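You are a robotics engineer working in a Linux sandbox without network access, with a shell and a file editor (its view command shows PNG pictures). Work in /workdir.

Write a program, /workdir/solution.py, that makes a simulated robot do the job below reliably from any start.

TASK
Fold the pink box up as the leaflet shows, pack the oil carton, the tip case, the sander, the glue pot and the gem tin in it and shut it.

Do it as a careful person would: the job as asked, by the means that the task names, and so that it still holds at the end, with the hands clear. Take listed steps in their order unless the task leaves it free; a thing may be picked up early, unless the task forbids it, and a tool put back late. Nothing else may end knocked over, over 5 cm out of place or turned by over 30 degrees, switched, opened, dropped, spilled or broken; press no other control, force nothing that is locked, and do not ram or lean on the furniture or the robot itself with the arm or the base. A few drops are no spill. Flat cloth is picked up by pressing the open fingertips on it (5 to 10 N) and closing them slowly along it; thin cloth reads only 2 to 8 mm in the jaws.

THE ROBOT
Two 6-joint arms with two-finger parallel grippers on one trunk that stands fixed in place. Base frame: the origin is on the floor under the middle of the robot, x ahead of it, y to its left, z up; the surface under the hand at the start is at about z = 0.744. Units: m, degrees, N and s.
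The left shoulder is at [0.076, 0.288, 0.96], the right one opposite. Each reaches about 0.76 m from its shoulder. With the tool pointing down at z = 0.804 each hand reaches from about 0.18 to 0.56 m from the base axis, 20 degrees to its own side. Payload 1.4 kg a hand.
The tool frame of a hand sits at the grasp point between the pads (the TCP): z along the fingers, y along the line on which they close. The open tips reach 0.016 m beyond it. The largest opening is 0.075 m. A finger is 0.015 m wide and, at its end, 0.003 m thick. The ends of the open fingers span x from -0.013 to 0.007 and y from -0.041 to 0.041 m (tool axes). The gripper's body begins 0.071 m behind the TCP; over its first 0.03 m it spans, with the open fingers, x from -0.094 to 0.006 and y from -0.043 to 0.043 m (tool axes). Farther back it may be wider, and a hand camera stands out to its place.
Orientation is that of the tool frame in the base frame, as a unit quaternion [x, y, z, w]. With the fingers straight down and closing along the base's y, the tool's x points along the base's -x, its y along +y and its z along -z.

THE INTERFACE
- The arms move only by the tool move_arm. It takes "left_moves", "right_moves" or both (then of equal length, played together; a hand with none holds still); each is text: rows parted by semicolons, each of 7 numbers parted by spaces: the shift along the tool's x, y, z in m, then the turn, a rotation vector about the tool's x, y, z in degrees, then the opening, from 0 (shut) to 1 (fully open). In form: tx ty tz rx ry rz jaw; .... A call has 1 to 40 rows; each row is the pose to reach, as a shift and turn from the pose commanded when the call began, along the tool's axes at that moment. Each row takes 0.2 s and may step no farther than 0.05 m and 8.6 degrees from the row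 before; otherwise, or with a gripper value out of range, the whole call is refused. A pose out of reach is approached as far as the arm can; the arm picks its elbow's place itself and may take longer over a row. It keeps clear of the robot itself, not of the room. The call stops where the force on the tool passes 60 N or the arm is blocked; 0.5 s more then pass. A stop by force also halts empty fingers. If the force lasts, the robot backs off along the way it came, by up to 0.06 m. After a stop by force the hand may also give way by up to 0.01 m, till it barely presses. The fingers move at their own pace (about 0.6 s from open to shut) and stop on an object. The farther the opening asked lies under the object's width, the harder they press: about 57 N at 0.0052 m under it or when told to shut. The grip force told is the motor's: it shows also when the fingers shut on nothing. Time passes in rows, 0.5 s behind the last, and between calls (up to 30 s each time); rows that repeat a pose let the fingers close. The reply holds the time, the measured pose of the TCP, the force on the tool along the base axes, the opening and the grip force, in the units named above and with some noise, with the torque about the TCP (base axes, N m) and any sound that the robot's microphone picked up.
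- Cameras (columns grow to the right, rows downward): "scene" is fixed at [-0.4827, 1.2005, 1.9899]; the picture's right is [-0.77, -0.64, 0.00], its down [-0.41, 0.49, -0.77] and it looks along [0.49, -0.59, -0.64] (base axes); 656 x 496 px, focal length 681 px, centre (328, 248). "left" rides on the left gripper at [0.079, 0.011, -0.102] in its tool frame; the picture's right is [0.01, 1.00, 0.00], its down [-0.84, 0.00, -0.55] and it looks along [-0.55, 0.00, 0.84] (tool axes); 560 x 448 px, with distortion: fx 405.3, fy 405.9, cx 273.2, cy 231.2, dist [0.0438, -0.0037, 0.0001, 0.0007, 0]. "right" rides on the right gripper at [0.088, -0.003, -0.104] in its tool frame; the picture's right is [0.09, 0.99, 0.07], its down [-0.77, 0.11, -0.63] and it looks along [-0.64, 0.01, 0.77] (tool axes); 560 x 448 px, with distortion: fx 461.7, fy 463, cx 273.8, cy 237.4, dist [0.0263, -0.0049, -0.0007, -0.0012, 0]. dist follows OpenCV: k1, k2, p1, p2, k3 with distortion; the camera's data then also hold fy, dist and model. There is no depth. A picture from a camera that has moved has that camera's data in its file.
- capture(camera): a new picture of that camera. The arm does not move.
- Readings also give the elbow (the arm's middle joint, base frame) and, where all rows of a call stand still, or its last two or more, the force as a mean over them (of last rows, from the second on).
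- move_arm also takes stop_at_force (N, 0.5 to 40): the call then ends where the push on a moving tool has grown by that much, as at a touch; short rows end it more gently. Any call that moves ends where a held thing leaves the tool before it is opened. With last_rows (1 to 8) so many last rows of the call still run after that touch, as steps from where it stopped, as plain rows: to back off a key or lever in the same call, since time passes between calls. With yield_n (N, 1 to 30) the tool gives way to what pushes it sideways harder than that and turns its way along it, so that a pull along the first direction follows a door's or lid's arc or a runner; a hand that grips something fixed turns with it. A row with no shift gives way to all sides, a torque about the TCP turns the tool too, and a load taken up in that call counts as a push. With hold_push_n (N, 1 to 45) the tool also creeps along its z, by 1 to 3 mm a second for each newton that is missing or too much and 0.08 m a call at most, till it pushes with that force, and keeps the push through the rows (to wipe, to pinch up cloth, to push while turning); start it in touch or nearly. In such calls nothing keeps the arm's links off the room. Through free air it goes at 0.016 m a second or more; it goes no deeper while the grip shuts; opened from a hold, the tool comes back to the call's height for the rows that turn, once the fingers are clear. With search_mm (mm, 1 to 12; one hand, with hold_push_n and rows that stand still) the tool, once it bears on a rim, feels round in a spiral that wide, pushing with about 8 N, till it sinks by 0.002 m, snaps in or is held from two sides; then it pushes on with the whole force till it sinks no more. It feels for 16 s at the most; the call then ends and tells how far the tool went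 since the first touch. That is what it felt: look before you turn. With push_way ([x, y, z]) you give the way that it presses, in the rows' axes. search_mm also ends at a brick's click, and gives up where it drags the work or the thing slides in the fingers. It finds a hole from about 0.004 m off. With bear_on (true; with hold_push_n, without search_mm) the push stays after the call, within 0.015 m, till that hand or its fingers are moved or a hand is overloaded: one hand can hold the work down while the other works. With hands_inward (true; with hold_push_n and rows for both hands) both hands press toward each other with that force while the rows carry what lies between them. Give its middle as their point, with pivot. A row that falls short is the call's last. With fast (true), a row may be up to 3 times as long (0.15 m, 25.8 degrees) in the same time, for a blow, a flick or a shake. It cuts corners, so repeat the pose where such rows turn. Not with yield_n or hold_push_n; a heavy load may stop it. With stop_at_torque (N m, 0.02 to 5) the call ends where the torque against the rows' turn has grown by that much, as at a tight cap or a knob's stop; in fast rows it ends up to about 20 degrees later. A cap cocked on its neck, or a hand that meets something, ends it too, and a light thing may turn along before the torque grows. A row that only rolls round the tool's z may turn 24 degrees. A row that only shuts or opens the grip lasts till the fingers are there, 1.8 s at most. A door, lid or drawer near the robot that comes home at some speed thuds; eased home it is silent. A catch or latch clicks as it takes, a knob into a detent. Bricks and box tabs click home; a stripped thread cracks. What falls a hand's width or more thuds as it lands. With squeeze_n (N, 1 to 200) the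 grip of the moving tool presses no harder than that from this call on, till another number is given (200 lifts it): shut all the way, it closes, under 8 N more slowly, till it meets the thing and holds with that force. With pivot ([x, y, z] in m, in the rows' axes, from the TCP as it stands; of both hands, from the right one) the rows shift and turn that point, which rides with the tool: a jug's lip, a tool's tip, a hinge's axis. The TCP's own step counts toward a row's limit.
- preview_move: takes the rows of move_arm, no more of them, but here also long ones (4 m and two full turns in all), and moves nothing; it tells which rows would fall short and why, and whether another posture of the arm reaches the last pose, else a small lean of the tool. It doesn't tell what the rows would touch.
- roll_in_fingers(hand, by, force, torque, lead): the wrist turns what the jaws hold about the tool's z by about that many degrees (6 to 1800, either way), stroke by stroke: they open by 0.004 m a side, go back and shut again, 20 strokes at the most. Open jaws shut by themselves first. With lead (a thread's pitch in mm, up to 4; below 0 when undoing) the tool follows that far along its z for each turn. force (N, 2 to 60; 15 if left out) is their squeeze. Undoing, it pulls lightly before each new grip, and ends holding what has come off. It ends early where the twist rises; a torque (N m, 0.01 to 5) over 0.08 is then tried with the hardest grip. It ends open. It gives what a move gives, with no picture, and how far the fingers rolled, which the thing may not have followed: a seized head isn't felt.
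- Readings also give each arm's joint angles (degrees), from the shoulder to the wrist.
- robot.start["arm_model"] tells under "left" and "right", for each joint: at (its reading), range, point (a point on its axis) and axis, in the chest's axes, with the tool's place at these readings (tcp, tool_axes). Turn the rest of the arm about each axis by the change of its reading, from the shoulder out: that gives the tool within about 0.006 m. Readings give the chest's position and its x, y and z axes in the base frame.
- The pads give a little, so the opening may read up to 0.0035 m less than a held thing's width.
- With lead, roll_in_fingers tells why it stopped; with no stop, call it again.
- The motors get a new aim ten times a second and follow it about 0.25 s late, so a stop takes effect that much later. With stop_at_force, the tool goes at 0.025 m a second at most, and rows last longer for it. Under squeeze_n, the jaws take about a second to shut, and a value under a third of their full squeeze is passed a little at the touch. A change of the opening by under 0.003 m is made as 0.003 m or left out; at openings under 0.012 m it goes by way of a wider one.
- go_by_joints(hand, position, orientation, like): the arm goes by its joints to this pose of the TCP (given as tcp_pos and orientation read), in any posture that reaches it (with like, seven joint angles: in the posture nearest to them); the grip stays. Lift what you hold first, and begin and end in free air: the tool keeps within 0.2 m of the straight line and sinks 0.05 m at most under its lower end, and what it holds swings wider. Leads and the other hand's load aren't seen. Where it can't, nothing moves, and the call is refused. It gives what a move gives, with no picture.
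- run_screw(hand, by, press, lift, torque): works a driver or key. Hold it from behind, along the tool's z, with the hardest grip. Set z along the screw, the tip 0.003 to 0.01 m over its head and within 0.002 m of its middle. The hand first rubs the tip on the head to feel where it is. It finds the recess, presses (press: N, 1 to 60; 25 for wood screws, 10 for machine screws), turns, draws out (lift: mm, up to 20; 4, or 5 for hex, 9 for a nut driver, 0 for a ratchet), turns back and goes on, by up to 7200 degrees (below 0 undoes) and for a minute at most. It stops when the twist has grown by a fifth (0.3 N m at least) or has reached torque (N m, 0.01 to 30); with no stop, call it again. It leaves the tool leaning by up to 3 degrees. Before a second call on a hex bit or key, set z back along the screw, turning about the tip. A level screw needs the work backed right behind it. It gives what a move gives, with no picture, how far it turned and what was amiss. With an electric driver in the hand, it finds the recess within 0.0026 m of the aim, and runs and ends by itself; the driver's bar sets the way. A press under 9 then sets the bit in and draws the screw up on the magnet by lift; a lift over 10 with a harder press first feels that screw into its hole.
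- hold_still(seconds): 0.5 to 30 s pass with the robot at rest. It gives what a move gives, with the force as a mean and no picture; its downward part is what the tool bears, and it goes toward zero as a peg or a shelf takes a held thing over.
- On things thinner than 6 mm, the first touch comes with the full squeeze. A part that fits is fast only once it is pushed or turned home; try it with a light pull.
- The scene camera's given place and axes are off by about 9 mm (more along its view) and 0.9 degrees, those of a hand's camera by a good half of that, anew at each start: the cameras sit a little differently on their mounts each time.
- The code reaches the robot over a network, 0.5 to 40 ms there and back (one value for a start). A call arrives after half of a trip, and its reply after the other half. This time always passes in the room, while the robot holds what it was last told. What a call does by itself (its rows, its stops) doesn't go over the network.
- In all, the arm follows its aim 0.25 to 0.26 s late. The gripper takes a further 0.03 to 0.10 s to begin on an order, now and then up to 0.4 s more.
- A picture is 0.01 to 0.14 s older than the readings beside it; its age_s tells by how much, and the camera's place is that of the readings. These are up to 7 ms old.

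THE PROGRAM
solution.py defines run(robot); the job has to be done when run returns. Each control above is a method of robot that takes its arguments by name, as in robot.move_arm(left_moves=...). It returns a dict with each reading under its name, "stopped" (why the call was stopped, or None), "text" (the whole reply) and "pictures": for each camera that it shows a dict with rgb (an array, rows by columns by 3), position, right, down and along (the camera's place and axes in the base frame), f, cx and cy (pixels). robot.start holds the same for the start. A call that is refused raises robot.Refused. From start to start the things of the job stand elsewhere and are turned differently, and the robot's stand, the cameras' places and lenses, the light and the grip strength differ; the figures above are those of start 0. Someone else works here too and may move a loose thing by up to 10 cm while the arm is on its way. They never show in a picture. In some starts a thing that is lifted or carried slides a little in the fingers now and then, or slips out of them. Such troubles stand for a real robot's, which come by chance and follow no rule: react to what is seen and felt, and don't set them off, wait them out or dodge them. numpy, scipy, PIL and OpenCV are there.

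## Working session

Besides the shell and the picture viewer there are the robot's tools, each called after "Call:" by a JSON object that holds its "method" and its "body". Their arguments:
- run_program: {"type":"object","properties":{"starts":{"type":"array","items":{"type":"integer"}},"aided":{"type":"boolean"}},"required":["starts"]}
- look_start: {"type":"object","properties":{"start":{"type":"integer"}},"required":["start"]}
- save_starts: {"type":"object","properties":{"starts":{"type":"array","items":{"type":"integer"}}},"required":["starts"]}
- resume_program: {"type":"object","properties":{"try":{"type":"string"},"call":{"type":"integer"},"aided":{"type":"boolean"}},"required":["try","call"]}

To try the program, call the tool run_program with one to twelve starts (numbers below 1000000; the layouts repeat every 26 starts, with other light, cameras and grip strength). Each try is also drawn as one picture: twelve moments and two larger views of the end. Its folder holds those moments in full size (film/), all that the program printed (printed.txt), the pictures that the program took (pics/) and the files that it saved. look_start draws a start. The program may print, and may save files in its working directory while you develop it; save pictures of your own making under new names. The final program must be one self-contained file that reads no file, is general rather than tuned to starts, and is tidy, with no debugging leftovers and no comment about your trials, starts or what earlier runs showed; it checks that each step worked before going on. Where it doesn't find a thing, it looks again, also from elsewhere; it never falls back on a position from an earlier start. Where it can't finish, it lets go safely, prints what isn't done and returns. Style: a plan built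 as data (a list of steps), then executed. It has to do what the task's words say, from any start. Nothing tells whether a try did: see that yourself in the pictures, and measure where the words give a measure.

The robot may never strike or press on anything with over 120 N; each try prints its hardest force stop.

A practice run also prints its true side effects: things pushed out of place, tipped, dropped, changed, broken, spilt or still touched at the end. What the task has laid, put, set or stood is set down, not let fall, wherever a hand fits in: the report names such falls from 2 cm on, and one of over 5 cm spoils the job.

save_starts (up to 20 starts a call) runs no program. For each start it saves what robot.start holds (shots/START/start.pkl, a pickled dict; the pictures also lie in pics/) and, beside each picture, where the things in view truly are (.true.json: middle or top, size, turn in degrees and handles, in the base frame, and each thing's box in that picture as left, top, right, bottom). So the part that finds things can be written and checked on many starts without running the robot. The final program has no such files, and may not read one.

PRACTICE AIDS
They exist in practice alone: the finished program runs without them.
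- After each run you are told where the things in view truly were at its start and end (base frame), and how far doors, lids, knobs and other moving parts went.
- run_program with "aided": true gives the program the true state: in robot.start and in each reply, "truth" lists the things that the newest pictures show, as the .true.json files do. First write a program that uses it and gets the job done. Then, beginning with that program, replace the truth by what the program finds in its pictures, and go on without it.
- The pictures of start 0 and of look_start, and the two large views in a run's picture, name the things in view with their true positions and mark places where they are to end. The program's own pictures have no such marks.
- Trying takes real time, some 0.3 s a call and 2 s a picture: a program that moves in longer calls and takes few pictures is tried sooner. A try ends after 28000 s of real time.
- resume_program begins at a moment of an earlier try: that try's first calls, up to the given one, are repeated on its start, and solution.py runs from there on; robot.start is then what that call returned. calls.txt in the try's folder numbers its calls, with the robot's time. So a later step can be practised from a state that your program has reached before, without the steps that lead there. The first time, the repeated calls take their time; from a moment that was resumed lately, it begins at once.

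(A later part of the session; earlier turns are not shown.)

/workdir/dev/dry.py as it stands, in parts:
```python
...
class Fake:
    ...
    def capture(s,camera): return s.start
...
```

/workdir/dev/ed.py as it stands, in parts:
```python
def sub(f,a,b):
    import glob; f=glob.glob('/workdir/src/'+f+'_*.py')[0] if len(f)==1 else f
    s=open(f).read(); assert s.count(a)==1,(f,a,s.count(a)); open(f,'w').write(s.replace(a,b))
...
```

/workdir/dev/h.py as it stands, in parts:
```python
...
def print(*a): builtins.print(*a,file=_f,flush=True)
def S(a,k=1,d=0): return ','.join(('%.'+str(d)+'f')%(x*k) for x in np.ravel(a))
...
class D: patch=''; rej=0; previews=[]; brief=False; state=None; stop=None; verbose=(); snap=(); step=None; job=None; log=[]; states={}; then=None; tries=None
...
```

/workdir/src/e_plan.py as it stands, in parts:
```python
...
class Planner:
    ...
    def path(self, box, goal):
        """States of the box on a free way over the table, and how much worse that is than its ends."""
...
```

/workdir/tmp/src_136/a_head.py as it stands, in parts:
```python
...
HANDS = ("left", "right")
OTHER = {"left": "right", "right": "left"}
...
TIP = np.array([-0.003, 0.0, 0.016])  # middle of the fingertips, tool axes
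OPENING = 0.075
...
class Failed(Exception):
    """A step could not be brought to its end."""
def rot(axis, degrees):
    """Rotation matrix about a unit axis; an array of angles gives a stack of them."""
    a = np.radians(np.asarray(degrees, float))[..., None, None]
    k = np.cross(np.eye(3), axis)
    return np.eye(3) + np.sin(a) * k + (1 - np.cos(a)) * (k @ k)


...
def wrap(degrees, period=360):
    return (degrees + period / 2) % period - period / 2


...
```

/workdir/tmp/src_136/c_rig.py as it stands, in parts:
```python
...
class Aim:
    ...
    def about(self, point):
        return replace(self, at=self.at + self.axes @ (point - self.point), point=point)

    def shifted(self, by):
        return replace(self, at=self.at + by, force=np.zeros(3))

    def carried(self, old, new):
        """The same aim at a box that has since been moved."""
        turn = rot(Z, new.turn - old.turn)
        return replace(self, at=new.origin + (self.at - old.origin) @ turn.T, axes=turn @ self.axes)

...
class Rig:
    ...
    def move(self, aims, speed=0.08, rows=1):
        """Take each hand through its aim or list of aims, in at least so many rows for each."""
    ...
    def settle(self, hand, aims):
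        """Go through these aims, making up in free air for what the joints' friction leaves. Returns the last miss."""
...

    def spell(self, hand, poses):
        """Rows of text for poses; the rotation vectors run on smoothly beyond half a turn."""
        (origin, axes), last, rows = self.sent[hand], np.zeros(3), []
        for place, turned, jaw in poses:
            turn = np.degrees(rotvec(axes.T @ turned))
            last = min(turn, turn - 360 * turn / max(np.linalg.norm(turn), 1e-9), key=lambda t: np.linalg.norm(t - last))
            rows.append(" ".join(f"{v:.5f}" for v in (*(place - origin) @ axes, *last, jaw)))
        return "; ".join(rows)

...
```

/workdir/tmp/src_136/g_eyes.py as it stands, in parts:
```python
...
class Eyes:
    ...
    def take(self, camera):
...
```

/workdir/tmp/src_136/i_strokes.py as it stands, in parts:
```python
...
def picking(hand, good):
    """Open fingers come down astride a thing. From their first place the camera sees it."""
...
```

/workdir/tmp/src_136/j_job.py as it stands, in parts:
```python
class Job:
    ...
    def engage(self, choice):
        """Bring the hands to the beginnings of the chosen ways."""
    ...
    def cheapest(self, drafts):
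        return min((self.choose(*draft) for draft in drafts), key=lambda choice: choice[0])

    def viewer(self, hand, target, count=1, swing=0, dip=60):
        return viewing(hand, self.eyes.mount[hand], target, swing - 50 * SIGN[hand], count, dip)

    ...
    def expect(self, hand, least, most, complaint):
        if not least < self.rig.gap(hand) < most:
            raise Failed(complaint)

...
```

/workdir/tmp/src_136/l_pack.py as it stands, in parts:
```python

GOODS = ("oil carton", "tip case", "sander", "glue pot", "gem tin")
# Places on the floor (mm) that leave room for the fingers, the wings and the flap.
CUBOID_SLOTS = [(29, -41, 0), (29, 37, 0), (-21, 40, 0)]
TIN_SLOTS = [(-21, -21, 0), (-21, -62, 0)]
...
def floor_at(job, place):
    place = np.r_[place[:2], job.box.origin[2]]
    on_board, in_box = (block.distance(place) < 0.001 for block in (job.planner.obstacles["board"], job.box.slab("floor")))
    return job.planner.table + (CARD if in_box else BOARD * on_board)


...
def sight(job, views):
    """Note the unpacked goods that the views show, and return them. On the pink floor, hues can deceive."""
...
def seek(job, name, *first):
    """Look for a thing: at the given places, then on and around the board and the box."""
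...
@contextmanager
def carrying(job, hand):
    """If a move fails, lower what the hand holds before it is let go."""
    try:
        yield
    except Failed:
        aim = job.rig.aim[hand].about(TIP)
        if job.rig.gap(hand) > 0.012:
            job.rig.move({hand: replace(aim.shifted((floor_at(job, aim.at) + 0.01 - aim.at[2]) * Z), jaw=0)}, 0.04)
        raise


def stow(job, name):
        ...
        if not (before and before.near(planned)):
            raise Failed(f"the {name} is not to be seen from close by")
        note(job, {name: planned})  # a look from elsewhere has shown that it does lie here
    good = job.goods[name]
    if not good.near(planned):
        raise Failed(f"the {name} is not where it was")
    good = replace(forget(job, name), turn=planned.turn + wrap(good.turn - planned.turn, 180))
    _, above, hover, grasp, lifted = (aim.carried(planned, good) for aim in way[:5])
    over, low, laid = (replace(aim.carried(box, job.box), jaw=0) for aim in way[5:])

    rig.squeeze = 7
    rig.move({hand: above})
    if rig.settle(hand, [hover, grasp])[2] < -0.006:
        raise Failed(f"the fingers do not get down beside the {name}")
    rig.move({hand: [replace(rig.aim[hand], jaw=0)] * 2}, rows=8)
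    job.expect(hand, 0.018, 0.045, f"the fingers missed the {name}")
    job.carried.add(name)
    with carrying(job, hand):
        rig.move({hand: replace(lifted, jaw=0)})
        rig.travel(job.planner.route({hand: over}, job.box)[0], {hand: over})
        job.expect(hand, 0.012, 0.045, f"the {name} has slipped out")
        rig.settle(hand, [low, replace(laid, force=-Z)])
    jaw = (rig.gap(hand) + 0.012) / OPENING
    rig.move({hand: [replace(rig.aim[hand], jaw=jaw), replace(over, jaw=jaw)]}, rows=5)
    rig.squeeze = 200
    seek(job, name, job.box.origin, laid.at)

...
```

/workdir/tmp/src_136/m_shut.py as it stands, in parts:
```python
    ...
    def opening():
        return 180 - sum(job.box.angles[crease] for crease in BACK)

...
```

```bash
cd /workdir && cat src/m_shut.py src/z_run.py; cat dev/e62.py; cat dev/h.py | head -150
```

```text
SHUT = {"back wall": 88, "lid": 92, "flap": 88}


def on_lid(opening, along, above=0, push=(0, 0), gap=45, slant=30):
    """The inner fingertip on the lid, at a distance from its crease; the outer one hangs before the flap."""
    back, down = rot(Z, -opening)[:2, 0], -rot(Z, -opening)[:2, 1]
    return Row((153.2, 48.3) - along * back - (above + 1.5) * down, slant - opening, gap, push @ np.array([back, down]), 1)


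def tuck_draft(box, hand):
    """One hand swings the lid over and then backs the box up. The other stops the box from sliding,
    then takes the lid over and tucks the flap in."""
    def swing(angles, push=0, off=4, along=25):
        place, normal = riding(angles, [48.3, along], off)
        return Row(place, max(42, 124 - sum(angles)), 0, push * normal)

    def stop(place, push=0):
        return Row(place, 42, 0, (push, 0))

    wall, lid, flap = (box.angles[name] for name in (*BACK, "flap"))
    over, ajar = swing((90, 76), 1.5, along=80), min(180 - wall - lid, 21)
    moments = [  # back wall, lid and flap; the hand behind; the hand in front
        ((wall, lid, flap), swing((wall, lid), off=40, along=50), stop((-45, 75))),
        ((wall, lid, flap), swing((wall, lid), off=15, along=35), stop((-15, 25))),
        ((wall, lid, flap), swing((wall, lid), along=30), stop((-4, 25))),
        ((65, 47, flap), swing((65, 47), 2), stop((-4, 25), 1)),
        ((80, 53, flap), swing((80, 53), 3.5), stop((-4, 25), 1.5)),
        ((90, 66, flap), swing((90, 64), 5.5), stop((-4, 25), 1.5)),
        ((90, 72, flap), swing((90, 79), 2.5, along=80), stop((-4, 22), 2)),
        ((90, 70, flap), over, stop((-40, 60))),
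        ((90, 70, flap), over, on_lid(23, 150, 45, slant=40)),
        ((90, 70, flap), over, on_lid(23, 126, 20, slant=35)),
        ((90, 70, flap), over, on_lid(ajar, 126)),
        ((86, 72, flap), swing((90, 76), off=30, along=65), on_lid(ajar, 126)),
        ((86, 72, flap), stop((-28, 80)), on_lid(ajar, 126)),
        ((86, 72, flap), stop((-32, 36)), on_lid(ajar, 126)),
        ((86, 72, flap), stop((-7, 36)), on_lid(ajar, 126)),
        ((86, 72, flap), stop((-7, 36)), on_lid(ajar, 115)),
        ((86, 72, 90), stop((-7, 36), 2.5), on_lid(ajar, 105, 0, (3.5, 0))),
        ((86, 72, 108), stop((-7, 36), 4), on_lid(ajar, 98, 1, (5, 0))),
        ((86, 84, 105), stop((-7, 36), 4), on_lid(10.5, 98, 1, (5, 0.5))),
        ((86, 84, 95), stop((-7, 36), 1), on_lid(10.5, 98, 0, (1.5, 1), 49, 13)),
        ((86, 84, 95), stop((-7, 36)), on_lid(9, 98, 0, (0, 1), 75, 8)),
        ((86, 90, 92), stop((-17, 36)), on_lid(1.5, 98, 0, (0, 1), 75, 2)),
        ((86, 90, 92), stop((-45, 75)), on_lid(3, 110, 60, gap=75, slant=20)),
    ]
    states, behind, before = zip(*moments)
    return [box.folded(dict(zip((*BACK, "flap"), state))) for state in states], [
        across(hand, box, "front wall", before, (*FRONT, *FRONT_EARS, "lid", "flap"), range(-30, 31, 10)),
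        across(OTHER[hand], box, "back wall", behind, (*BACK, "left back ear", "right back ear"), range(-60, 61, 15), (-20, 0, 20))]


def bear_down(rig, hand, aims, least, most):
    """Go to these aims; the hand presses harder and harder until it has come down to its own. Returns the push."""
    for push in range(max(least, 0), most + 1):
        rig.move({**aims, hand: replace(aims[hand], force=aims[hand].force - push * Z)}, 0.04, 3)
        if rig.where(hand)[2] < aims[hand].at[2] + 0.0005:
            break
    return push


def set_lid(job, hand, flush):
    """Ease the lid down and hold it there while its creases set. The flap's friction then keeps it shut."""
    bear_down(job.rig, hand, {hand: flush.shifted(0)}, 1, 11)
    for _ in range(2):
        job.rig.wait(30)
    job.rig.move({hand: flush.shifted(0.01 * Z)}, rows=8)


def tuck_lid(job):
    hand, before, behind = job.engage(job.stand(tuck_draft, (0.37, 0.11, 70)))
    rig, other, push = job.rig, OTHER[hand], 0
    rig.move({hand: before[:7], other: behind[:7]}, 0.06, 4)
    rig.wait(30)  # fresh creases spring so hard that they would push the box away
    along = job.box.folded({"back wall": 90, "lid": 76}).frame("lid")[0][:, 0]
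    stuck = along * np.clip((rig.where(other) - behind[6].at) @ along, -0.04, 0)  # a finger that doesn't slide would drag the box
    behind[6:11] = [replace(aim, at=aim.at + stuck) for aim in behind[6:11]]
    rig.move({hand: before[6:-5], other: behind[6:-5]}, 0.06, 4)
    for front, back in zip(before[-5:-2], behind[-5:-2]):
        push = bear_down(rig, hand, {hand: front, other: back}, push - 1, 4)
    rig.move({other: behind[-2]})
    set_lid(job, hand, before[-2])
    rig.move({hand: before[-1], other: behind[-1]})


def shut_lid(job, _):
    def opening():
        return 180 - sum(job.box.angles[crease] for crease in BACK)

    if opening() > 13:
        tuck_lid(job)
    else:
        shut = job.box.folded(SHUT)
        hand, way, _ = job.engage(job.cheapest(
            ([shut] * 3, [pinning(h, shut, 3, 0, [(250, 0, 0)], "lid"), job.viewer(OTHER[h], shut.origin, 3)]) for h in HANDS))
        set_lid(job, hand, way[2].shifted(0.003 * Z))
        job.rig.move({hand: way[0]})
    job.box = job.box.folded(SHUT)
    job.look(*BACK)
    if opening() > 25:
        job.box = job.box.folded({"back wall": 50, "lid": 50, "flap": 55})
        job.look(*BACK, "flap")
    return opening() < 4


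@dataclass
class Step:
    """An attempt on a subject; it is repeated until it reports that it has worked."""

    title: str
    attempt: callable
    subject: str
    tries: int = 7


PLAN = [
    Step("find the", survey, "blank"),
    Step("fold up the", fold_sides, "left side and right side", 16),
    *(Step("fold in the", fold_ear, f"{side} {end} ear") for side in HANDS[::-1] for end in ("front", "back")),
    Step("fold and lock the", fold_front, "front wall"),
    Step("raise the", fold_back, "back wall"),
    *(Step("fold in the", fold_wing, f"{side} wing") for side in HANDS),
    Step("fold in the", fold_flap, "flap"),
    *(Step("pack the", pack, name, 16) for name in GOODS),
    Step("shut the", shut_lid, "lid"),
]


def carry_out(job, step):
    job.planner.shunned.clear()
    for _ in range(step.tries):
        try:
            if step.subject in job.achieved or step.attempt(job, step.subject):
                job.achieved.add(step.subject)
                return True
        except (Failed, job.rig.robot.Refused) as trouble:
            print(f"{step.subject}: {trouble}")
            job.recover(step.subject)
    return False


def run(robot):
    job = Job(robot)
    for number, step in enumerate(PLAN):
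        if not carry_out(job, step):
            job.let_go()
            print("Not done:", "; ".join(f"{step.title} {step.subject}" for step in PLAN[number:]))
            return
    print("The box is folded, packed and shut.")
D.stop='left side and right side'
def then(job):
    rig=job.rig; name='oil carton'; seek(job,name); planned=job.goods[name]
    hand,way,_=job.engage(job.cheapest(([job.box]*4,[picking(h,planned),job.viewer(OTHER[h],job.box.origin,4)]) for h in HANDS))
    sight(job,[job.eyes.take(hand)]); good=job.goods[name]; print('width',good.width,rig.robot.T[name]['size'],hand)
    good=replace(good,turn=planned.turn+wrap(good.turn-planned.turn,180))
    _,above,hover,grasp=(a.carried(planned,good) for a in way)
    rig.move({hand:above}); rig.settle(hand,[hover,grasp]); op=rig.aim[hand]; w=good.width*1000
    J=lambda x: replace(op,jaw=x/75)
    def R(): return '%.1f/%.1f'%(rig.gap(hand)*1000,rig.reply[hand+'_grip_force'])+('CRACK' if 'crack' in rig.reply['text'] else '')
    for sq in (3,4,5,6,7,9,12,16,200):
        rig.squeeze=sq; o=[]
        for k in range(6):
            rig.move({hand:J(w+7+k/2)},rows=6)
            rig.move({hand:J(w-8)},rows=24); o.append(R())
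            if k%2: rig.move({hand:[J(0)]*5}); o.append('>'+R())
            if 'CRACK' in ''.join(o): print(sq,*o); return
        print(sq,*o)
D.then=then

# ---------------- dev harness ----------------
import builtins, pickle, time, base64, zlib, traceback
np.set_printoptions(precision=4, suppress=True, linewidth=200)
_f=open('log.txt','w')
def print(*a): builtins.print(*a,file=_f,flush=True)
def S(a,k=1,d=0): return ','.join(('%.'+str(d)+'f')%(x*k) for x in np.ravel(a))
SH={'left side':'LS','right side':'RS','left front ear':'LFE','right front ear':'RFE','left back ear':'LBE','right back ear':'RBE','front wall':'FW','wall top':'WT','inner wall':'IW','back wall':'BW','lid':'LID','left wing':'LW','right wing':'RW','flap':'FL'}
def tname(n): return n.replace('pink box ','').replace('lid wing','wing').replace('lid flap','flap')
class D: patch=''; rej=0; previews=[]; brief=False; state=None; stop=None; verbose=(); snap=(); step=None; job=None; log=[]; states={}; then=None; tries=None
def plain(o):
    if type(o).__name__ in ('Box','Block','Aim','Good'): return ('@',type(o).__name__,{k:plain(getattr(o,k)) for k in o.__dataclass_fields__})
    if isinstance(o,dict): return {k:plain(v) for k,v in o.items()}
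    return o.copy() if isinstance(o,(np.ndarray,set,list)) else o
def fancy(o):
    if isinstance(o,tuple) and len(o)==3 and isinstance(o[0],str) and o[0]=='@': return globals()[o[1]](**fancy(o[2]))
    if isinstance(o,dict): return {k:fancy(v) for k,v in o.items()}
    return o.copy() if isinstance(o,(np.ndarray,set,list)) else o
def getstate(j): return {n:{k:plain(v) for k,v in vars(o).items() if k not in ('rig','eyes','planner','robot','reply','arm','random')} for n,o in dict(j=j,rig=j.rig,eyes=j.eyes,planner=j.planner).items()}
def setstate(j,s):
    for n,o in dict(j=j,rig=j.rig,eyes=j.eyes,planner=j.planner).items(): vars(o).update(fancy(s[n]))
    for h in HANDS: j.rig.arm[h].shift=j.eyes.known[j.eyes.errors(h)][12:15]
class Spy:
    keys=['t','chest position','chest axes']+[h+'_'+k for h in HANDS for k in 'tcp_pos,orientation,contact_force,ft_torque,gripper_width,grip_force,joint angles,elbow'.split(',')]
    def __init__(s,robot): s.r=robot; s.start=dict(robot.start); s.Refused=robot.Refused; s.last=robot.start; s.T={}; s.n=0; s.when={}; s.moved=0; s.see(robot.start)
    def see(s,r):
        for t in r.get('truth',[]): s.T[tname(t['name'])]=t; s.when[tname(t['name'])]=s.n
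    def fresh(s,k): return s.when.get(k,-1)>=s.moved
    def __getattr__(s,n):
        def f(**kw):
            s.n+=1; r=getattr(s.r,n)(**kw)
            if n in ('move_arm','hold_still','go_by_joints'): s.moved=s.n
            s.see(r)
            if n=='capture': D.log.append(dict(n=s.n,h=kw['camera'],pic={k:v for k,v in r['pictures'][kw['camera']].items() if k!='rgb'},truth=r.get('truth'),read={k:v for k,v in s.last.items() if k not in('pictures','truth')},state=getstate(D.job),step=D.step))
            elif n!='preview_move':
                s.last=r
                ex=[l for l in r['text'].split('\n') if l.split(':')[0] not in s.keys and 'joints allow' not in l and 'stops so far' not in l and 'mean force' not in l]
                if ex: print('  !!',s.n,*[e[:110] for e in ex])
            else: D.rej+='fall short' in r['text']; D.previews.append((dict(D.job.rig.sent),kw,r['text']))
            return r
        return f
def wrapm(cls,name):
    def deco(g):
        f=getattr(cls,name); setattr(cls,name,lambda *a,**k: g(f,*a,**k)); return g
    return deco
SEEN={}
def tangles(sp,est=None):
    out=[]
    for k,a in SH.items():
        t=sp.T[k]['now'] if sp.fresh(k) else None; e=est[k] if est else None
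        old=SEEN.get((k,est is None),(0,0))
        if (t is not None and abs(t-old[0])>2.5) or (est and abs(e-old[1])>2.5):
            SEEN[k,est is None]=(old[0] if t is None else t,e); out.append(a+'='+('%.0f/'%e if est else '')+('?' if t is None else '%.0f'%t))
    return ' '.join(out)
@wrapm(Job,'adopt')
def _(f,j,box,share,*a):
    sp=j.rig.robot; t=sp.T.get('pink box'); d=''
    if t and sp.fresh('pink box'): d='d %s,%.1f'%(S(box.origin-t['centre'],1000),wrap(box.turn-t['yaw']-90))+(' tilt%d'%t['tilt'] if t['tilt']>1 else '')
    print('  %s v%d %.2f (%s,%.0f)'%(traceback.extract_stack()[-3].name,len(D.log),share,S(box.origin[:2],1000),box.turn),d,tangles(sp,box.angles)); return f(j,box,share,*a)
@wrapm(Job,'choose')
def _(f,p,boxes,strokes):
    r=f(p,boxes,strokes); D.costs.append(r[0]); return r
D.costs=[]
@wrapm(Job,'stand')
def _(f,j,draft,*a):
    D.costs=[]; D.rej=0; t=time.process_time(); D.move=getattr(draft,'func',draft).__qualname__.split('.')[0]; print(' >',D.move,'#%d'%j.rig.robot.n); r=f(j,draft,*a); print('  .stand',list(r[2] or '-')[0],S(D.costs[:24],1,1).replace('inf','-'),'rej%d'%D.rej,'%.0fs'%(time.process_time()-t)); return r
D.move=None
@wrapm(Job,'shift')
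def _(f,j,goal): print('  shift to',S(goal.origin[:2],1000),'%.0f'%goal.turn); m=D.move; D.move='shift'; f(j,goal); D.move=m
@wrapm(Rig,'move')
def _(f,rig,aims,*a,**k):
    if D.move not in D.verbose: return f(rig,aims,*a,**k)
    W={h:w if isinstance(w,list) else [w] for h,w in aims.items()}; box=D.job.box; B=rot(Z,box.turn); sp=rig.robot
    for i in range(max(map(len,W.values()))):
        f(rig,{h:w[min(i,len(w)-1)] for h,w in W.items()},*a,**k)
        for c in D.snap: sp.capture(camera=list(W)[0] if c=='hand' else c)
        if D.brief: print('    ',S((rig.where(list(W)[0])-rig.aim[list(W)[0]].about(TIP).at)@B,1000),tangles(sp),'\\'); continue
        print('    %d'%sp.n,*['%s %s e%s g%.1f'%(h[0],S((rig.aim[h].about(TIP).at-box.origin)@B,1000),S((rig.where(h,rig.aim[h].point)-rig.aim[h].at)@B,1000),rig.gap(h)*1000) for h in W],tangles(sp))
@wrapm(Rig,'travel')
def _(f,rig,route,aims):
    f(rig,route,aims)
    for h in aims:
        e=rig.where(h)-rig.aim[h].about(TIP).at
        if np.linalg.norm(e)>0.012: print('  off',h,S(e,1000))
_sight=sight
def sight(j,views):
    seen=_sight(j,views); sp=j.rig.robot; o=[]
    for k,g in seen.items():
        t=sp.T.get(k); b=sp.T.get('pink box')
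        o.append(k[:3]+(' %s,%.0f'%(S((g.origin-t['centre'])[:2],1000),0 if g.round else wrap(g.turn-t['yaw'],180)) if t and sp.fresh(k) else ' ('+S(g.origin[:2],1000)+')'))
        if floor_at(j,g.origin)==j.planner.table+CARD: o.append('IN '+S(((g.origin-j.box.origin)@rot(Z,j.box.turn))[:2],1000))
    print('  sight v%d'%len(D.log),*o); return seen
@wrapm(Job,'expect')
def _(f,j,hand,*a):
    if not .0018<j.rig.gap(hand)<.0025: print('    gap %.1f'%(j.rig.gap(hand)*1000),'\\')
    f(j,hand,*a)
@wrapm(Rig,'gap')
def _(f,rig,hand):
    if traceback.extract_stack(limit=3)[0].name in ('crimp_tab','lock_front'): print('    gap %.1f'%(f(rig,hand)*1000),S(rig.where(hand)-rig.aim[hand].at,1000))
    return f(rig,hand)
@wrapm(Rig,'settle')
def _(f,rig,hand,aims,*a):
    r=f(rig,hand,aims,*a); print('    settle',S(rig.aim[hand].at-aims[-1].at,1000),'e',S(-r,1000),'\\'); return r
def mark(j): D.states[j.rig.robot.n]=getstate(j)
@wrapm(Job,'look')
def _(f,j,*a,**k): f(j,*a,**k); mark(j)
def run(robot):
    sp=Spy(robot)
    if D.state:
        n,st,start=pickle.loads(zlib.decompress(base64.b85decode(D.state))); sp.n=n; now=sp.start; sp.start=start
    j=D.job=Job(sp)
    if D.state: j.rig.reply=now; setstate(j,st); exec(D.patch)
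    try:
        for step in PLAN:
            if step.subject==D.stop: break
            if step.subject in j.achieved: continue
            D.step=step.subject; mark(j); print('==',step.subject,'#%d t%.0f cpu%.0f'%(sp.n,sp.last['t'],time.process_time()))
            if not carry_out(j,replace(step,tries=D.tries or step.tries)): print('GAVE UP',step.subject); j.let_go(); D.then=None; break
        mark(j); print('== end #%d t%.0f cpu%.0f'%(sp.n,sp.last['t'],time.process_time()))
        if D.then: D.then(j); mark(j); print('== then #%d'%sp.n)
    except Exception: print(traceback.format_exc()[-700:])
    start={k:({c:{a:b for a,b in p.items() if a!='rgb'} for c,p in v.items()} if k=='pictures' else v) for k,v in sp.start.items() if k!='truth'}
    pickle.dump(dict(previews=D.previews,log=D.log,states=D.states,start=start),open('log.pkl','wb'))
```

```bash
cd /workdir && cat dev/ed.py && cat dev/mk.py && grep -n "class Good" -A45 src/h_find.py | head -120; grep -n "def picking" -B2 -A45 src/i_strokes.py
```

```text
def sub(f,a,b):
    import glob; f=glob.glob('/workdir/src/'+f+'_*.py')[0] if len(f)==1 else f
    s=open(f).read(); assert s.count(a)==1,(f,a,s.count(a)); open(f,'w').write(s.replace(a,b))
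def redef(f,name,new):
    import glob,re; f=glob.glob('/workdir/src/'+f+'_*.py')[0] if len(f)==1 else f
    s=open(f).read(); m=re.search(r'^( *)(def|class) '+name+r'\b',s,re.M); ind=len(m[1])
    e=re.compile(r'\n+(?= {0,%d}\S)'%ind).search(s,m.end()); j=e.start() if e else len(s.rstrip('\n'))
    open(f,'w').write(s[:m.start()]+new.strip('\n')+s[j:] if new else s[:m.start()].rstrip('\n')+s[j:])
"""python3 dev/mk.py [RUN:CALL] ['python settings' | file.py]..."""
import sys,glob,pickle,zlib,base64,re,os
os.chdir('/workdir'); s=''.join(open(f).read() for f in sorted(glob.glob('src/*.py')))
if sys.argv[1:]!=['final']:
    s+=open('dev/h.py').read()
    for a in sys.argv[1:]:
        if re.fullmatch(r'\w+:\d+',a):
            r,n=a.split(':'); L=pickle.load(open('runs/%s/log.pkl'%r,'rb'))
            if int(n) not in L['states']: sys.exit(str(list(L['states'])))
            s+='D.state=%r\n'%base64.b85encode(zlib.compress(pickle.dumps((int(n),L['states'][int(n)],L['start']))))
        else: s+=(open(a).read() if a.endswith('.py') else a)+'\n'
open('solution.py','w').write(s); compile(s,'solution.py','exec')
110:class Good:
111-    """A thing to pack: the middle of its underside, the heading of its length, its length and its width."""
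112-
113-    origin: np.ndarray
114-    turn: float
115-    length: float
116-    width: float
117-
118-    @property
119-    def round(self):
120-        return self.length == self.width
121-
122-    def near(self, other):
123-        return np.linalg.norm(self.origin - other.origin) < 0.02 and abs(wrap(self.turn - other.turn, 180)) < 15
124-
125-    @property
126-    def block(self):
127-        half = np.array([self.length, self.width, 0]) / 2 * (0.9 if self.round else 1)
128-        return Block(rot(Z, self.turn), self.origin, -half, half + GOOD * Z)
129-
130-    @property
131-    def corners(self):
132-        block = self.block
133-        return np.c_[tuple(grid(*zip(block.low, block.high)))] @ block.turn.T + self.origin
134-
135-
136-BOARD, GOOD = 0.007, 0.017  # heights of the board and of the goods
137-CUBOIDS = {  # length, width, and how strongly a pixel's log colours show the thing's hue
138-    "oil carton": (0.070, 0.030, lambda r, g, b: np.minimum(1.4 * (g - r), 1.8 * (g - b))),
139-    "tip case": (0.068, 0.034, lambda r, g, b: np.minimum(b - g, 0.65 * (b - r))),
140-    "sander": (0.060, 0.025, lambda r, g, b: np.min([1.2 * (r - g), g - b, 0.38 * (r - b)], 0)),
141-}
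142-
143-
144-def patches(image, levels):
145-    """Hulls of a picture's patches that lie above each of these levels."""
146-    image = cv2.morphologyEx(image, cv2.MORPH_CLOSE, np.ones((3, 3)))
147-    for level in levels:
148-        for contour in cv2.findContours(np.uint8(image > level), cv2.RETR_LIST, cv2.CHAIN_APPROX_SIMPLE)[0]:
149-            if cv2.contourArea(contour, True) < -300:
150-                yield cv2.convexHull(contour)[:, 0]
151-
152-
153-def find_cuboid(view, name, floor):
154-    """A coloured thing's footprint is where its outline, taken at its top and at its foot, overlaps."""
155-    length, width, hue = CUBOIDS[name]
183-
184-
185:def picking(hand, good):
186-    """Open fingers come down astride a thing. From their first place the camera sees it."""
187-    choices = (range(0, 360, 20), (0,), (0,)) if good.round else ((0, 180), range(-12, 13, 6), (0, -12, 12))
188-    turn, roll, along, aside, lean = grid(*choices, (0, -4, 4), range(-20, 31, 10))
189-    frame, local = rot(Z, good.turn + turn), np.c_[along, aside, 9 + abs(roll) / 3 + abs(lean) / 10] / 1000
190-    aim = Aim(good.origin + np.einsum("nij,nj->ni", frame, local), frame @ rot(X, roll) @ rot(Y, lean) @ DOWN,
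191-              (good.width + 0.019) / OPENING, point=TIP - [0.001, 0, 0.006])
192-    aims = [replace(aim.shifted(aim.axes @ [0.025, 0, -0.07]), jaw=1), aim.shifted(0.04 * Z), aim.shifted(0.022 * Z), aim]
193-    return Stroke(hand, aims, (lean / 100) ** 2 + (roll / 14) ** 2 + (along / 45) ** 2 + (aside / 15) ** 2, ("board", "floor"))
194-
195-
196-def packing(hand, good, box, slots):
197-    """Pick a thing up, lift it over the walls and lower it into one of these slots."""
198-    pick = picking(hand, good)
199-    index, slot, flip, tilt = grid(range(len(pick.cost)), range(len(slots)), (0, 180), (0, -10, 10))
200-    aims, frame = [aim.pick(index) for aim in pick.aims], rot(Z, box.turn)
201-    grasp = aims[-1]
202-    turn = rot(Z, flip - heading(grasp.axes[..., 1].T))
203-    held = np.einsum("nij,nj->ni", turn, grasp.at - good.origin) * (1 - X)
204-    laid = Aim(box.place("floor", slots[slot] + held), frame @ turn @ grasp.axes @ rot(Y, tilt),
205-               (good.width + 0.012) / OPENING, point=grasp.point)
206-    aims += [backed(grasp, 0.085), laid.shifted(0.08 * Z), laid.shifted(0.025 * Z), laid]
207-    return replace(pick, aims=aims, cost=pick.cost[index] + (tilt / 18) ** 2)
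208-
209-
210-def raking(hand, name, good, by, cost):
211-    """Shut fingertips come down behind a thing and draw it along."""
212-    azimuth, tilt, roll = grid(range(-60, 61, 10), range(10, 61, 5), range(-90, 91, 15))
213-    behind = ((good.origin - good.corners) @ unit(by)).max() + 0.026
214-    aim = Aim(good.origin - behind * unit(by) + 0.008 * Z, attitude(heading(-by) + azimuth, tilt, roll))
215-    end = aim.shifted(by + 0.008 * unit(by))
216-    return Stroke(hand, [backed(aim.shifted(0.03 * Z), 0.04), aim.shifted(0.02 * Z), aim, end, end.shifted(0.05 * Z)],
217-                  cost + (tilt / 60) ** 2 + (azimuth / 150) ** 2, ("board", name))
218-
219-
220-def viewing(hand, mount, target, azimuth, count=1, dip=60):
221-    """The hand's camera looks down at a target, toward an azimuth if it can."""
222-    lean, yaw, distance = grid(range(len(LEANS)), range(-180, 180, 20), (0.3, 0.35, 0.4))
223-    axes = leaning(lean, yaw)
224-    sight = axes @ mount[1] @ unit(Z - 0.15 * Y)
225-    cost = ((sight - attitude(azimuth, 90 - dip)[:, 2]) ** 2).sum(1) + abs(distance - 0.35)
226-    return Stroke(hand, [Aim(target - sight * distance[:, None], axes, 1, point=mount[0])] * count, cost, margin=0.04)
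```

```bash
cd /workdir && cat src/e_plan.py; grep -n "def find_board" -A28 src/h_find.py; grep -n "def across" -B18 -A32 src/i_strokes.py
```

```text
@dataclass
class Stroke:
    """Candidates for one hand's way: its aims, what each candidate costs, and the panels it may touch."""

    hand: str
    aims: list
    cost: np.ndarray
    touches: tuple = ()
    margin: float = 0.0  # room to leave beyond the usual
    boxes: list = ()  # states of the box to keep clear of, in place of those of the move


def shortfall(room, wanted):
    """Penalty that is 0 with the wanted room, 1 with none, and grows fast beyond."""
    lack = np.maximum(1 - room / wanted, 0)
    return lack ** 2 + 4 * np.maximum(lack - 0.8, 0)


def beyond_ends(penalties):
    """By how much the penalties along each way exceed those at its two ends."""
    return np.maximum(penalties - penalties[:, [0, -1]].max(1, keepdims=True), 0)


class Planner:
    """Chooses poses and routes that keep the arms clear of each other, the box and the room."""

    BODY = [Block(np.eye(3), np.zeros(3), np.array(low), np.array(high)) for low, high in (
        ((-0.13, -0.4, 0.86), (0.14, 0.4, 0.93)), ((-0.08, -0.08, 0), (0.08, 0.08, 1.8)),
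        ((0, 0.25, 0.92), (0.17, 0.35, 1.05)), ((0, -0.35, 0.92), (0.17, -0.25, 1.05)))]
    USABLE = 6.0  # highest cost of a way that may be taken
    WANTED = np.where(np.arange(len(Arm.RADII)) < Arm.FINGERS, 0.008, 0.02)

    def __init__(self, rig):
        self.rig, self.obstacles, self.table = rig, {}, TABLE
        self.edge = 0, 0  # of the table: how far ahead of the robot it runs, and its slope
        self.shunned = []  # hands and joint angles with which a move has come to grief
        self.random = np.random.default_rng(0)

    def clearance(self, balls, box, touches=()):
        """Free room around each ball."""
        room = balls[..., 2] - self.table
        for name in touches:
            room = np.minimum(room, (box.slab(name) if name in PANELS else self.obstacles[name]).distance(balls))
        if touches:
            room[..., Arm.RADII < 0.009] = 1
        for block in (*self.BODY, *(b for n, b in self.obstacles.items() if n not in touches),
                      *(box.slab(name) for name in PANELS if name not in touches)):
            room = np.minimum(room, block.distance(balls))
        return room - Arm.RADII

    @staticmethod
    def gap(first, second):
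        """Least room between two arms' balls."""
        big = (Arm.RADII > 0.007) | (Arm.RADII < 0.0035)
        a, b, radii = first[..., big, :], second[..., big, :], Arm.RADII[big]
        squares = (a * a).sum(-1)[..., None] + (b * b).sum(-1)[..., None, :] - 2 * a @ np.swapaxes(b, -1, -2)
        return (np.sqrt(np.abs(squares)) - radii[:, None] - radii).min((-1, -2))

    def rate(self, stroke, boxes, keep):
        """The best candidates of a stroke: index, cost, and the balls as they stand and as commanded."""
        arm = self.rig.arm[stroke.hand]
        q, room = map(np.array, zip(*(arm.inverse(*aim.pose) for aim in stroke.aims)))
        cost = stroke.cost + shortfall(room.min(0), 10) + (((q[0] - self.rig.joints(stroke.hand)) / 500) ** 2).sum(1)
        cost += sum(np.exp(-(((q[0] - joints) / 35) ** 2).sum(1)) for hand, joints in self.shunned if hand == stroke.hand)
        best = np.argsort(cost + 0.3 * self.random.random(len(cost)))[:np.clip((cost < cost.min() + 2).sum(), keep, 800)]
        cost, worst, balls = cost[best], 0, []
        for joints, aim, box in zip(q[:, best], (aim.pick(best) for aim in stroke.aims), stroke.boxes or boxes):
            led = joints + arm.strain(joints, aim.at, aim.force) - self.rig.offset[stroke.hand]
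            balls.append([arm.balls(joints, aim.jaw), arm.balls(led, aim.jaw) - arm.shift])
            ends = np.minimum(led - arm.limits[:, 0], arm.limits[:, 1] - led).min(-1)
            body = np.min([block.distance(balls[-1][1]) - Arm.RADII for block in self.BODY], (0, 2))
            near = shortfall(self.clearance(balls[-1][0], box, stroke.touches), self.WANTED + stroke.margin).max(-1)
            worst = np.maximum(worst, near + shortfall(ends, 4) + shortfall(body, 0.03))
        order = np.argsort(cost + worst)[:keep]
        return best[order], (cost + worst)[order], np.moveaxis(np.array(balls, np.float32), 2, 0)[order]

    def ranking(self, boxes, strokes):
        """Costs and ways of the usable pairs of two strokes' candidates, the best first."""
        index, cost, balls = self.rate(strokes[0], boxes, 12)
        if cost[0] > self.USABLE:
            return
        others, extra, beside = self.rate(strokes[1], boxes, 500)
        total, checked = cost[:, None] + extra + 0.15, set()
        while total.min() < self.USABLE:
            i, k = np.unravel_index(total.argmin(), total.shape)
            if i in checked:
                yield total[i, k], {s.hand: [aim.pick(n) for aim in s.aims] for s, n in zip(strokes, (index[i], others[k]))}
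                total[:, k] = np.inf
                total[i] += np.inf if len(index) > 1 else 0
            else:
                gaps = np.array([self.gap(balls[i], other).min(0) for other in beside]) - [0, 0.012]
                total[i] += shortfall(gaps, np.array([0.035, 0.018])).max(-1) - 0.15
                checked.add(i)

    def overhang(self, places, least=0.064):
        """Penalty for the box's middle near the table's edge."""
        return shortfall(places[..., 0] - self.edge[0] - self.edge[1] * places[..., 1] - least, 0.03)

    def crowding(self, box, poses):
        """Penalty for the box at poses (x, y, heading) near other things."""
        places = np.concatenate([poses[..., :2], np.full_like(poses[..., :1], box.origin[2])], -1)
        rim = (box.rim - box.origin) @ rot(Z, box.turn - poses[..., 2]) + places[..., None, :]
        room = np.min([block.distance(rim).min(-1) for block in self.obstacles.values()], 0)
        return shortfall(room, 0.03)

    def path(self, box, goal):
        """States of the box on a free way over the table, and how much worse that is than its ends."""
        ends = np.array([[*b.origin[:2], b.turn] for b in (box, goal)])
        s = np.linspace(0, 1, 9)[:, None]
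        bulges = np.c_[tuple(grid((0, -0.03, 0.03, -0.06), (0, -0.03, 0.03), (0, -12, 12)))]
        poses = ends[0] + s * (ends[1] - ends[0]) + 4 * s * (1 - s) * bulges[:, None]
        price = beyond_ends(self.crowding(box, poses) + self.overhang(poses, 0.025)).max(1)
        best = np.argmin(price + np.abs(bulges) @ [2, 2, 0.005])
        return [box.moved(*pose) for pose in poses[best]], price[best]

    def stations(self, box, wish):
        """Free places for the box, spreading out from the wished one. It can be turned only by a standing side."""
        turns = range(-60, 81, 10) if box.standing else [box.turn]
        poses = np.c_[tuple(grid(np.arange(0.3, 0.53, 0.02), np.arange(0, 0.31, 0.02), turns))]
        bad, scale = self.crowding(box, poses) + self.overhang(poses), np.array([0.04, 0.07, 20])
        score = np.linalg.norm((poses - wish) / scale, axis=1) + 4 * bad + 100 * (bad > 0.7)
        for _ in range(60):
            best = np.argmin(score)
            if score[best] < 100 and self.path(box, box.moved(*poses[best]))[1] < 1.5:
                yield box.moved(*poses[best])
            score += 3 * np.exp(-(((poses - poses[best]) / scale) ** 2).sum(1))

    def route(self, aims, box):
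        """Rows of joint angles that take the hands to these aims through free air."""
        rig = self.rig
        ends = np.array([[rig.arm[h].inverse(*a.get(h, rig.aim[h]).pose)[0] for h in HANDS] for a in ({}, aims)])
        moving = np.ptp(ends, axis=0).max(1, keepdims=True) > 0

        def curve(bulges, count):
            s = np.linspace(0, 1, count)[:, None, None]
            bulge = (1 - s) * bulges[:, :1] + s * bulges[:, 1:]
            return ends[0] + s * (ends[1] - ends[0]) + 4 * s * (1 - s) * bulge

        def price(bulges):
            q = curve(bulges, 26)
            balls = [rig.arm[h].balls(q[:, :, k], max(rig.aim[h].jaw, aims.get(h, rig.aim[h]).jaw))
                     for k, h in enumerate(HANDS)]
            bad, touching = shortfall(self.gap(*balls), 0.04), 0
            for k, h in enumerate(HANDS):
                if h in aims:
                    (low, high), room = rig.arm[h].limits.T, self.clearance(balls[k], box)
                    bad += shortfall(np.minimum(q[:, :, k] - low, high - q[:, :, k]).min(-1), 5)
                    bad += shortfall(room.min(-1), 0.025)
                    touching += beyond_ends(shortfall(room, 0.006)).max(-1)
            return (beyond_ends(bad) + touching).sum(1)

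        best, spread = np.zeros((1, 2, 2, 6)), 16
        for _ in range(6 if price(best)[0] > 0.02 else 0):
            tries = best + spread * moving * self.random.normal(size=(60, 2, 2, 6)) * np.linspace(0, 1, 60)[:, None, None, None]
            best, spread = tries[[np.argmin(price(tries) + (tries ** 2).sum((1, 2, 3)) / 2e4)]], spread * 0.8
        fine = curve(best, 200)[0]
        way = np.r_[0, np.cumsum((np.abs(np.diff(fine, axis=0)) / [6, 7, 7, 8, 8, 8]).max((1, 2)))]
        eased = (1 - np.cos(np.linspace(0, np.pi, int(way[-1] * 1.2) + 4))) / 2
        return fine[np.minimum(np.searchsorted(way, eased * way[-1]), 199)], price(best)[0]
48:def find_board(views, table):
49-    """The blue-grey board, as a block as high as the goods on it."""
50-    images = []
51-    for view in views:
52-        blue = view.logs[..., 2] - view.logs[..., 0]
53-        wood = np.nanpercentile(view.from_above(np.where(view.free, blue, np.nan), XS[90:200], YS[60:280], table), 30)
54-        images.append(np.clip((blue - wood - 0.3) / 0.15, -1, 1))
55-    votes, corners = table_map(views, images, table + BOARD) * IN_REACH, np.array([X + Y, Y - X, -X - Y, X - Y])
56-    (score, x, y, turn), size = max((match_outline(votes, [corners * size], range(0, 180, 3)), size)
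57-                                    for size in ([length, 0.058, 0] for length in (0.138, 0.148, 0.158)))
58-    size = np.add(size, [0.003, 0.003, 0])
59-    return Block(rot(Z, turn), np.array([x, y, table]), -size, size + (BOARD + GOOD) * Z) if score > 0.5 else None
60-
61-
62-def find_edge(views, box):
63-    """The table's near edge, where its brightness ends: x ahead of the robot's middle, and slope."""
64-    images = []
65-    for view in views:
66-        red = view.logs[..., 0]
67-        wood = np.nanmedian(view.from_above(np.where(view.free, red, np.nan), XS[90:200], YS[60:280], box.origin[2]))
68-        images.append(np.clip((red - wood + 0.45) / 0.1, -1, 1) * (view.render(box) == 0))
69-    beyond = np.cumsum(table_map(views, images, box.origin[2]), 0)
70-    ahead, slope = grid(np.arange(0.1, box.origin[0] - 0.07, CELL), np.arange(-0.2, 0.21, 0.02))
71-    columns = np.flatnonzero(abs(YS - 0.15) < 0.45)
72-    rows = np.searchsorted(XS, ahead[:, None] + slope[:, None] * YS[columns])
73-    best = (beyond[rows + 6, columns] - 2 * beyond[rows, columns] + beyond[rows - 6, columns]).sum(1).argmax()
74-    return ahead[best], slope[best]
75-
76-
155-def riding(angles, lengths, off=1.5):
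156-    """Side view of a chain of folded panels: the place behind its end, and the way that folds it further."""
157-    totals = np.radians(np.cumsum(angles))
158-    normal = np.array([np.sin(totals[-1]), np.cos(totals[-1])])
159-    return np.array([-np.cos(totals), np.sin(totals)]) @ lengths - off * normal, normal
160-
161-
162-@dataclass
163-class Row:
164-    """A fingertip's place (mm) and push (N), inward and up from one of the floor's creases."""
165-
166-    place: tuple
167-    tilt: float
168-    gap: float = 0
169-    push: tuple = (0, 0)
170-    finger: int = -1  # -1 for the outer one, 1 for the inner
171-
172-
173:def across(hand, box, name, rows, touches, leans, yaws=(0,), places=(0,)):
174-    """The hand works square to one of the floor's creases, with the jaws opening across it."""
175-    along, lean, yaw, flip = grid(places, leans, yaws, (90, -90))
176-    frame, aims = rot(Z, box.turn + heading(-PANELS[name].way)), []
177-    for row in rows:
178-        axes = frame @ rot(Z, yaw) @ rot(Y, -row.tilt) @ rot(X, lean) @ rot(Z, flip) @ DOWN
179-        at = box.place("floor", PANELS[name].crease) + np.outer(along, frame[:, 1]) + frame[:, ::2] @ row.place / 1000
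180-        inner = axes[..., 1] * np.sign(axes[..., 1] @ frame[:, 0])[:, None]
181-        aims.append(Aim(at - inner * row.finger * row.gap / 2000, axes, row.gap / 1000 / OPENING, frame[:, ::2] @ row.push))
182-    return Stroke(hand, aims, (lean / max(leans) / 2) ** 2 + (yaw / 40) ** 2 + (along / 0.08) ** 2, (name, "floor", *touches))
183-
184-
185-def picking(hand, good):
186-    """Open fingers come down astride a thing. From their first place the camera sees it."""
187-    choices = (range(0, 360, 20), (0,), (0,)) if good.round else ((0, 180), range(-12, 13, 6), (0, -12, 12))
188-    turn, roll, along, aside, lean = grid(*choices, (0, -4, 4), range(-20, 31, 10))
189-    frame, local = rot(Z, good.turn + turn), np.c_[along, aside, 9 + abs(roll) / 3 + abs(lean) / 10] / 1000
190-    aim = Aim(good.origin + np.einsum("nij,nj->ni", frame, local), frame @ rot(X, roll) @ rot(Y, lean) @ DOWN,
191-              (good.width + 0.019) / OPENING, point=TIP - [0.001, 0, 0.006])
192-    aims = [replace(aim.shifted(aim.axes @ [0.025, 0, -0.07]), jaw=1), aim.shifted(0.04 * Z), aim.shifted(0.022 * Z), aim]
193-    return Stroke(hand, aims, (lean / 100) ** 2 + (roll / 14) ** 2 + (along / 45) ** 2 + (aside / 15) ** 2, ("board", "floor"))
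194-
195-
196-def packing(hand, good, box, slots):
197-    """Pick a thing up, lift it over the walls and lower it into one of these slots."""
198-    pick = picking(hand, good)
199-    index, slot, flip, tilt = grid(range(len(pick.cost)), range(len(slots)), (0, 180), (0, -10, 10))
200-    aims, frame = [aim.pick(index) for aim in pick.aims], rot(Z, box.turn)
201-    grasp = aims[-1]
202-    turn = rot(Z, flip - heading(grasp.axes[..., 1].T))
203-    held = np.einsum("nij,nj->ni", turn, grasp.at - good.origin) * (1 - X)
204-    laid = Aim(box.place("floor", slots[slot] + held), frame @ turn @ grasp.axes @ rot(Y, tilt),
205-               (good.width + 0.012) / OPENING, point=grasp.point)
```

```bash
cd /workdir && cp -r src tmp/src_141pre && python3 - <<'E'
import sys; sys.path.insert(0,'dev')
from ed import *
sub('c','''    def spell(self''','''    def clasp(self, hand, width):
        """Close on a soft thing, a little further each time, till it is just held. Returns that opening."""
        forces = []
        for gap in np.arange(width + 0.004, width - 0.015, -0.001):
            self.move({hand: [replace(self.aim[hand], jaw=(gap + more) / OPENING) for more in [0.005] * 3 + [0] * 3]})
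            forces.append(self.reply[hand + "_grip_force"])
            if forces[-1] > min(forces) + 3.5:
                break
        return gap / OPENING

    def spell(self''')
sub('l','''def carrying(job, hand):''','''def carrying(job, hand, grip):''')
sub('l','''        aim = job.rig.aim[hand].about(TIP)
        if job.rig.gap(hand) > 0.012:
            job.rig.move({hand: replace(aim.shifted((floor_at(job, aim.at) + 0.01 - aim.at[2]) * Z), jaw=0)}, 0.04)''',
'''        aim = job.rig.aim[hand] = replace(job.rig.aim[hand].about(TIP), jaw=grip)
        if job.rig.gap(hand) > 0.012:
            job.rig.move({hand: aim.shifted((floor_at(job, aim.at) + 0.01 - aim.at[2]) * Z)}, 0.04)''')
sub('l','''    over, low, laid = (replace(aim.carried(box, job.box), jaw=0) for aim in way[5:])

    rig.squeeze = 7
    rig.move({hand: above})
    if rig.settle(hand, [hover, grasp])[2] < -0.006:
        raise Failed(f"the fingers do not get down beside the {name}")
    rig.move({hand: [replace(rig.aim[hand], jaw=0)] * 2}, rows=8)
    job.expect(hand, 0.018, 0.045, f"the fingers missed the {name}")
    job.carried.add(name)
    with carrying(job, hand):
        rig.move({hand: replace(lifted, jaw=0)})''','''
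    rig.squeeze = 200 if name in SOFT else 7
    rig.move({hand: above})
    if rig.settle(hand, [hover, grasp])[2] < -0.009:
        raise Failed(f"the fingers do not get down beside the {name}")
    grip = rig.clasp(hand, good.width) if name in SOFT else 0
    rig.move({hand: [replace(rig.aim[hand], jaw=grip)] * 2}, rows=8)
    job.expect(hand, 0.018, 0.045, f"the fingers missed the {name}")
    job.carried.add(name)
    over, low, laid = (replace(aim.carried(box, job.box), jaw=grip) for aim in way[5:])
    with carrying(job, hand, grip):
        rig.move({hand: replace(lifted, jaw=grip)})''')
sub('l','''"glue pot", "gem tin")
''','''"glue pot", "gem tin")
SOFT = ("oil carton",)
''')
E
cat > dev/e63.py <<'E'
D.stop='left side and right side'
def then(job):
    rig=job.rig; name='oil carton'; seek(job,name); planned=job.goods[name]
    hand,way,_=job.engage(job.cheapest(([job.box]*4,[picking(h,planned),job.viewer(OTHER[h],job.box.origin,4)]) for h in HANDS))
    sight(job,[job.eyes.take(hand)]); good=job.goods[name]; print('width',good.width,rig.robot.T[name]['size'],hand)
    good=replace(good,turn=planned.turn+wrap(good.turn-planned.turn,180))
    _,above,hover,grasp=(a.carried(planned,good) for a in way)
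    def R(): return '%.1f/%.1f'%(rig.gap(hand)*1000,rig.reply[hand+'_grip_force'])+('CRACK' if 'crack' in rig.reply['text'] else '')
    def T(): rig.robot.capture(camera=hand); t=rig.robot.T[name]; return np.array(t['centre']),t['tilt']
    rig.move({hand:above})
    for k in range(5):
        g=grasp.shifted((0,0.003,-0.003,0.006,0)[k]*Z+(k==4)*0.015*rot(Z,good.turn)[:,0])
        rig.settle(hand,[hover,g]); c0,_=T()
        grip=rig.clasp(hand,good.width+k*0.0002); o=['%.1f'%(grip*75),R()]; op=rig.aim[hand]
        rig.move({hand:[op.shifted(0.07*Z),op.shifted(0.07*Z+0.04*Y),op.shifted(0.07*Z)]},0.15); c,t=T(); o+=[R(),S(c-c0,1000),t]
        rig.settle(hand,[replace(hover,jaw=grip),replace(g,jaw=grip,force=-Z)])
        jaw=(rig.gap(hand)+0.012)/OPENING
        rig.move({hand:[replace(rig.aim[hand],jaw=jaw),replace(above,jaw=jaw)]},rows=5)
        print(*o)
D.then=then
E
python3 dev/mk.py dev/e63.py
```

```text
(no output)
```

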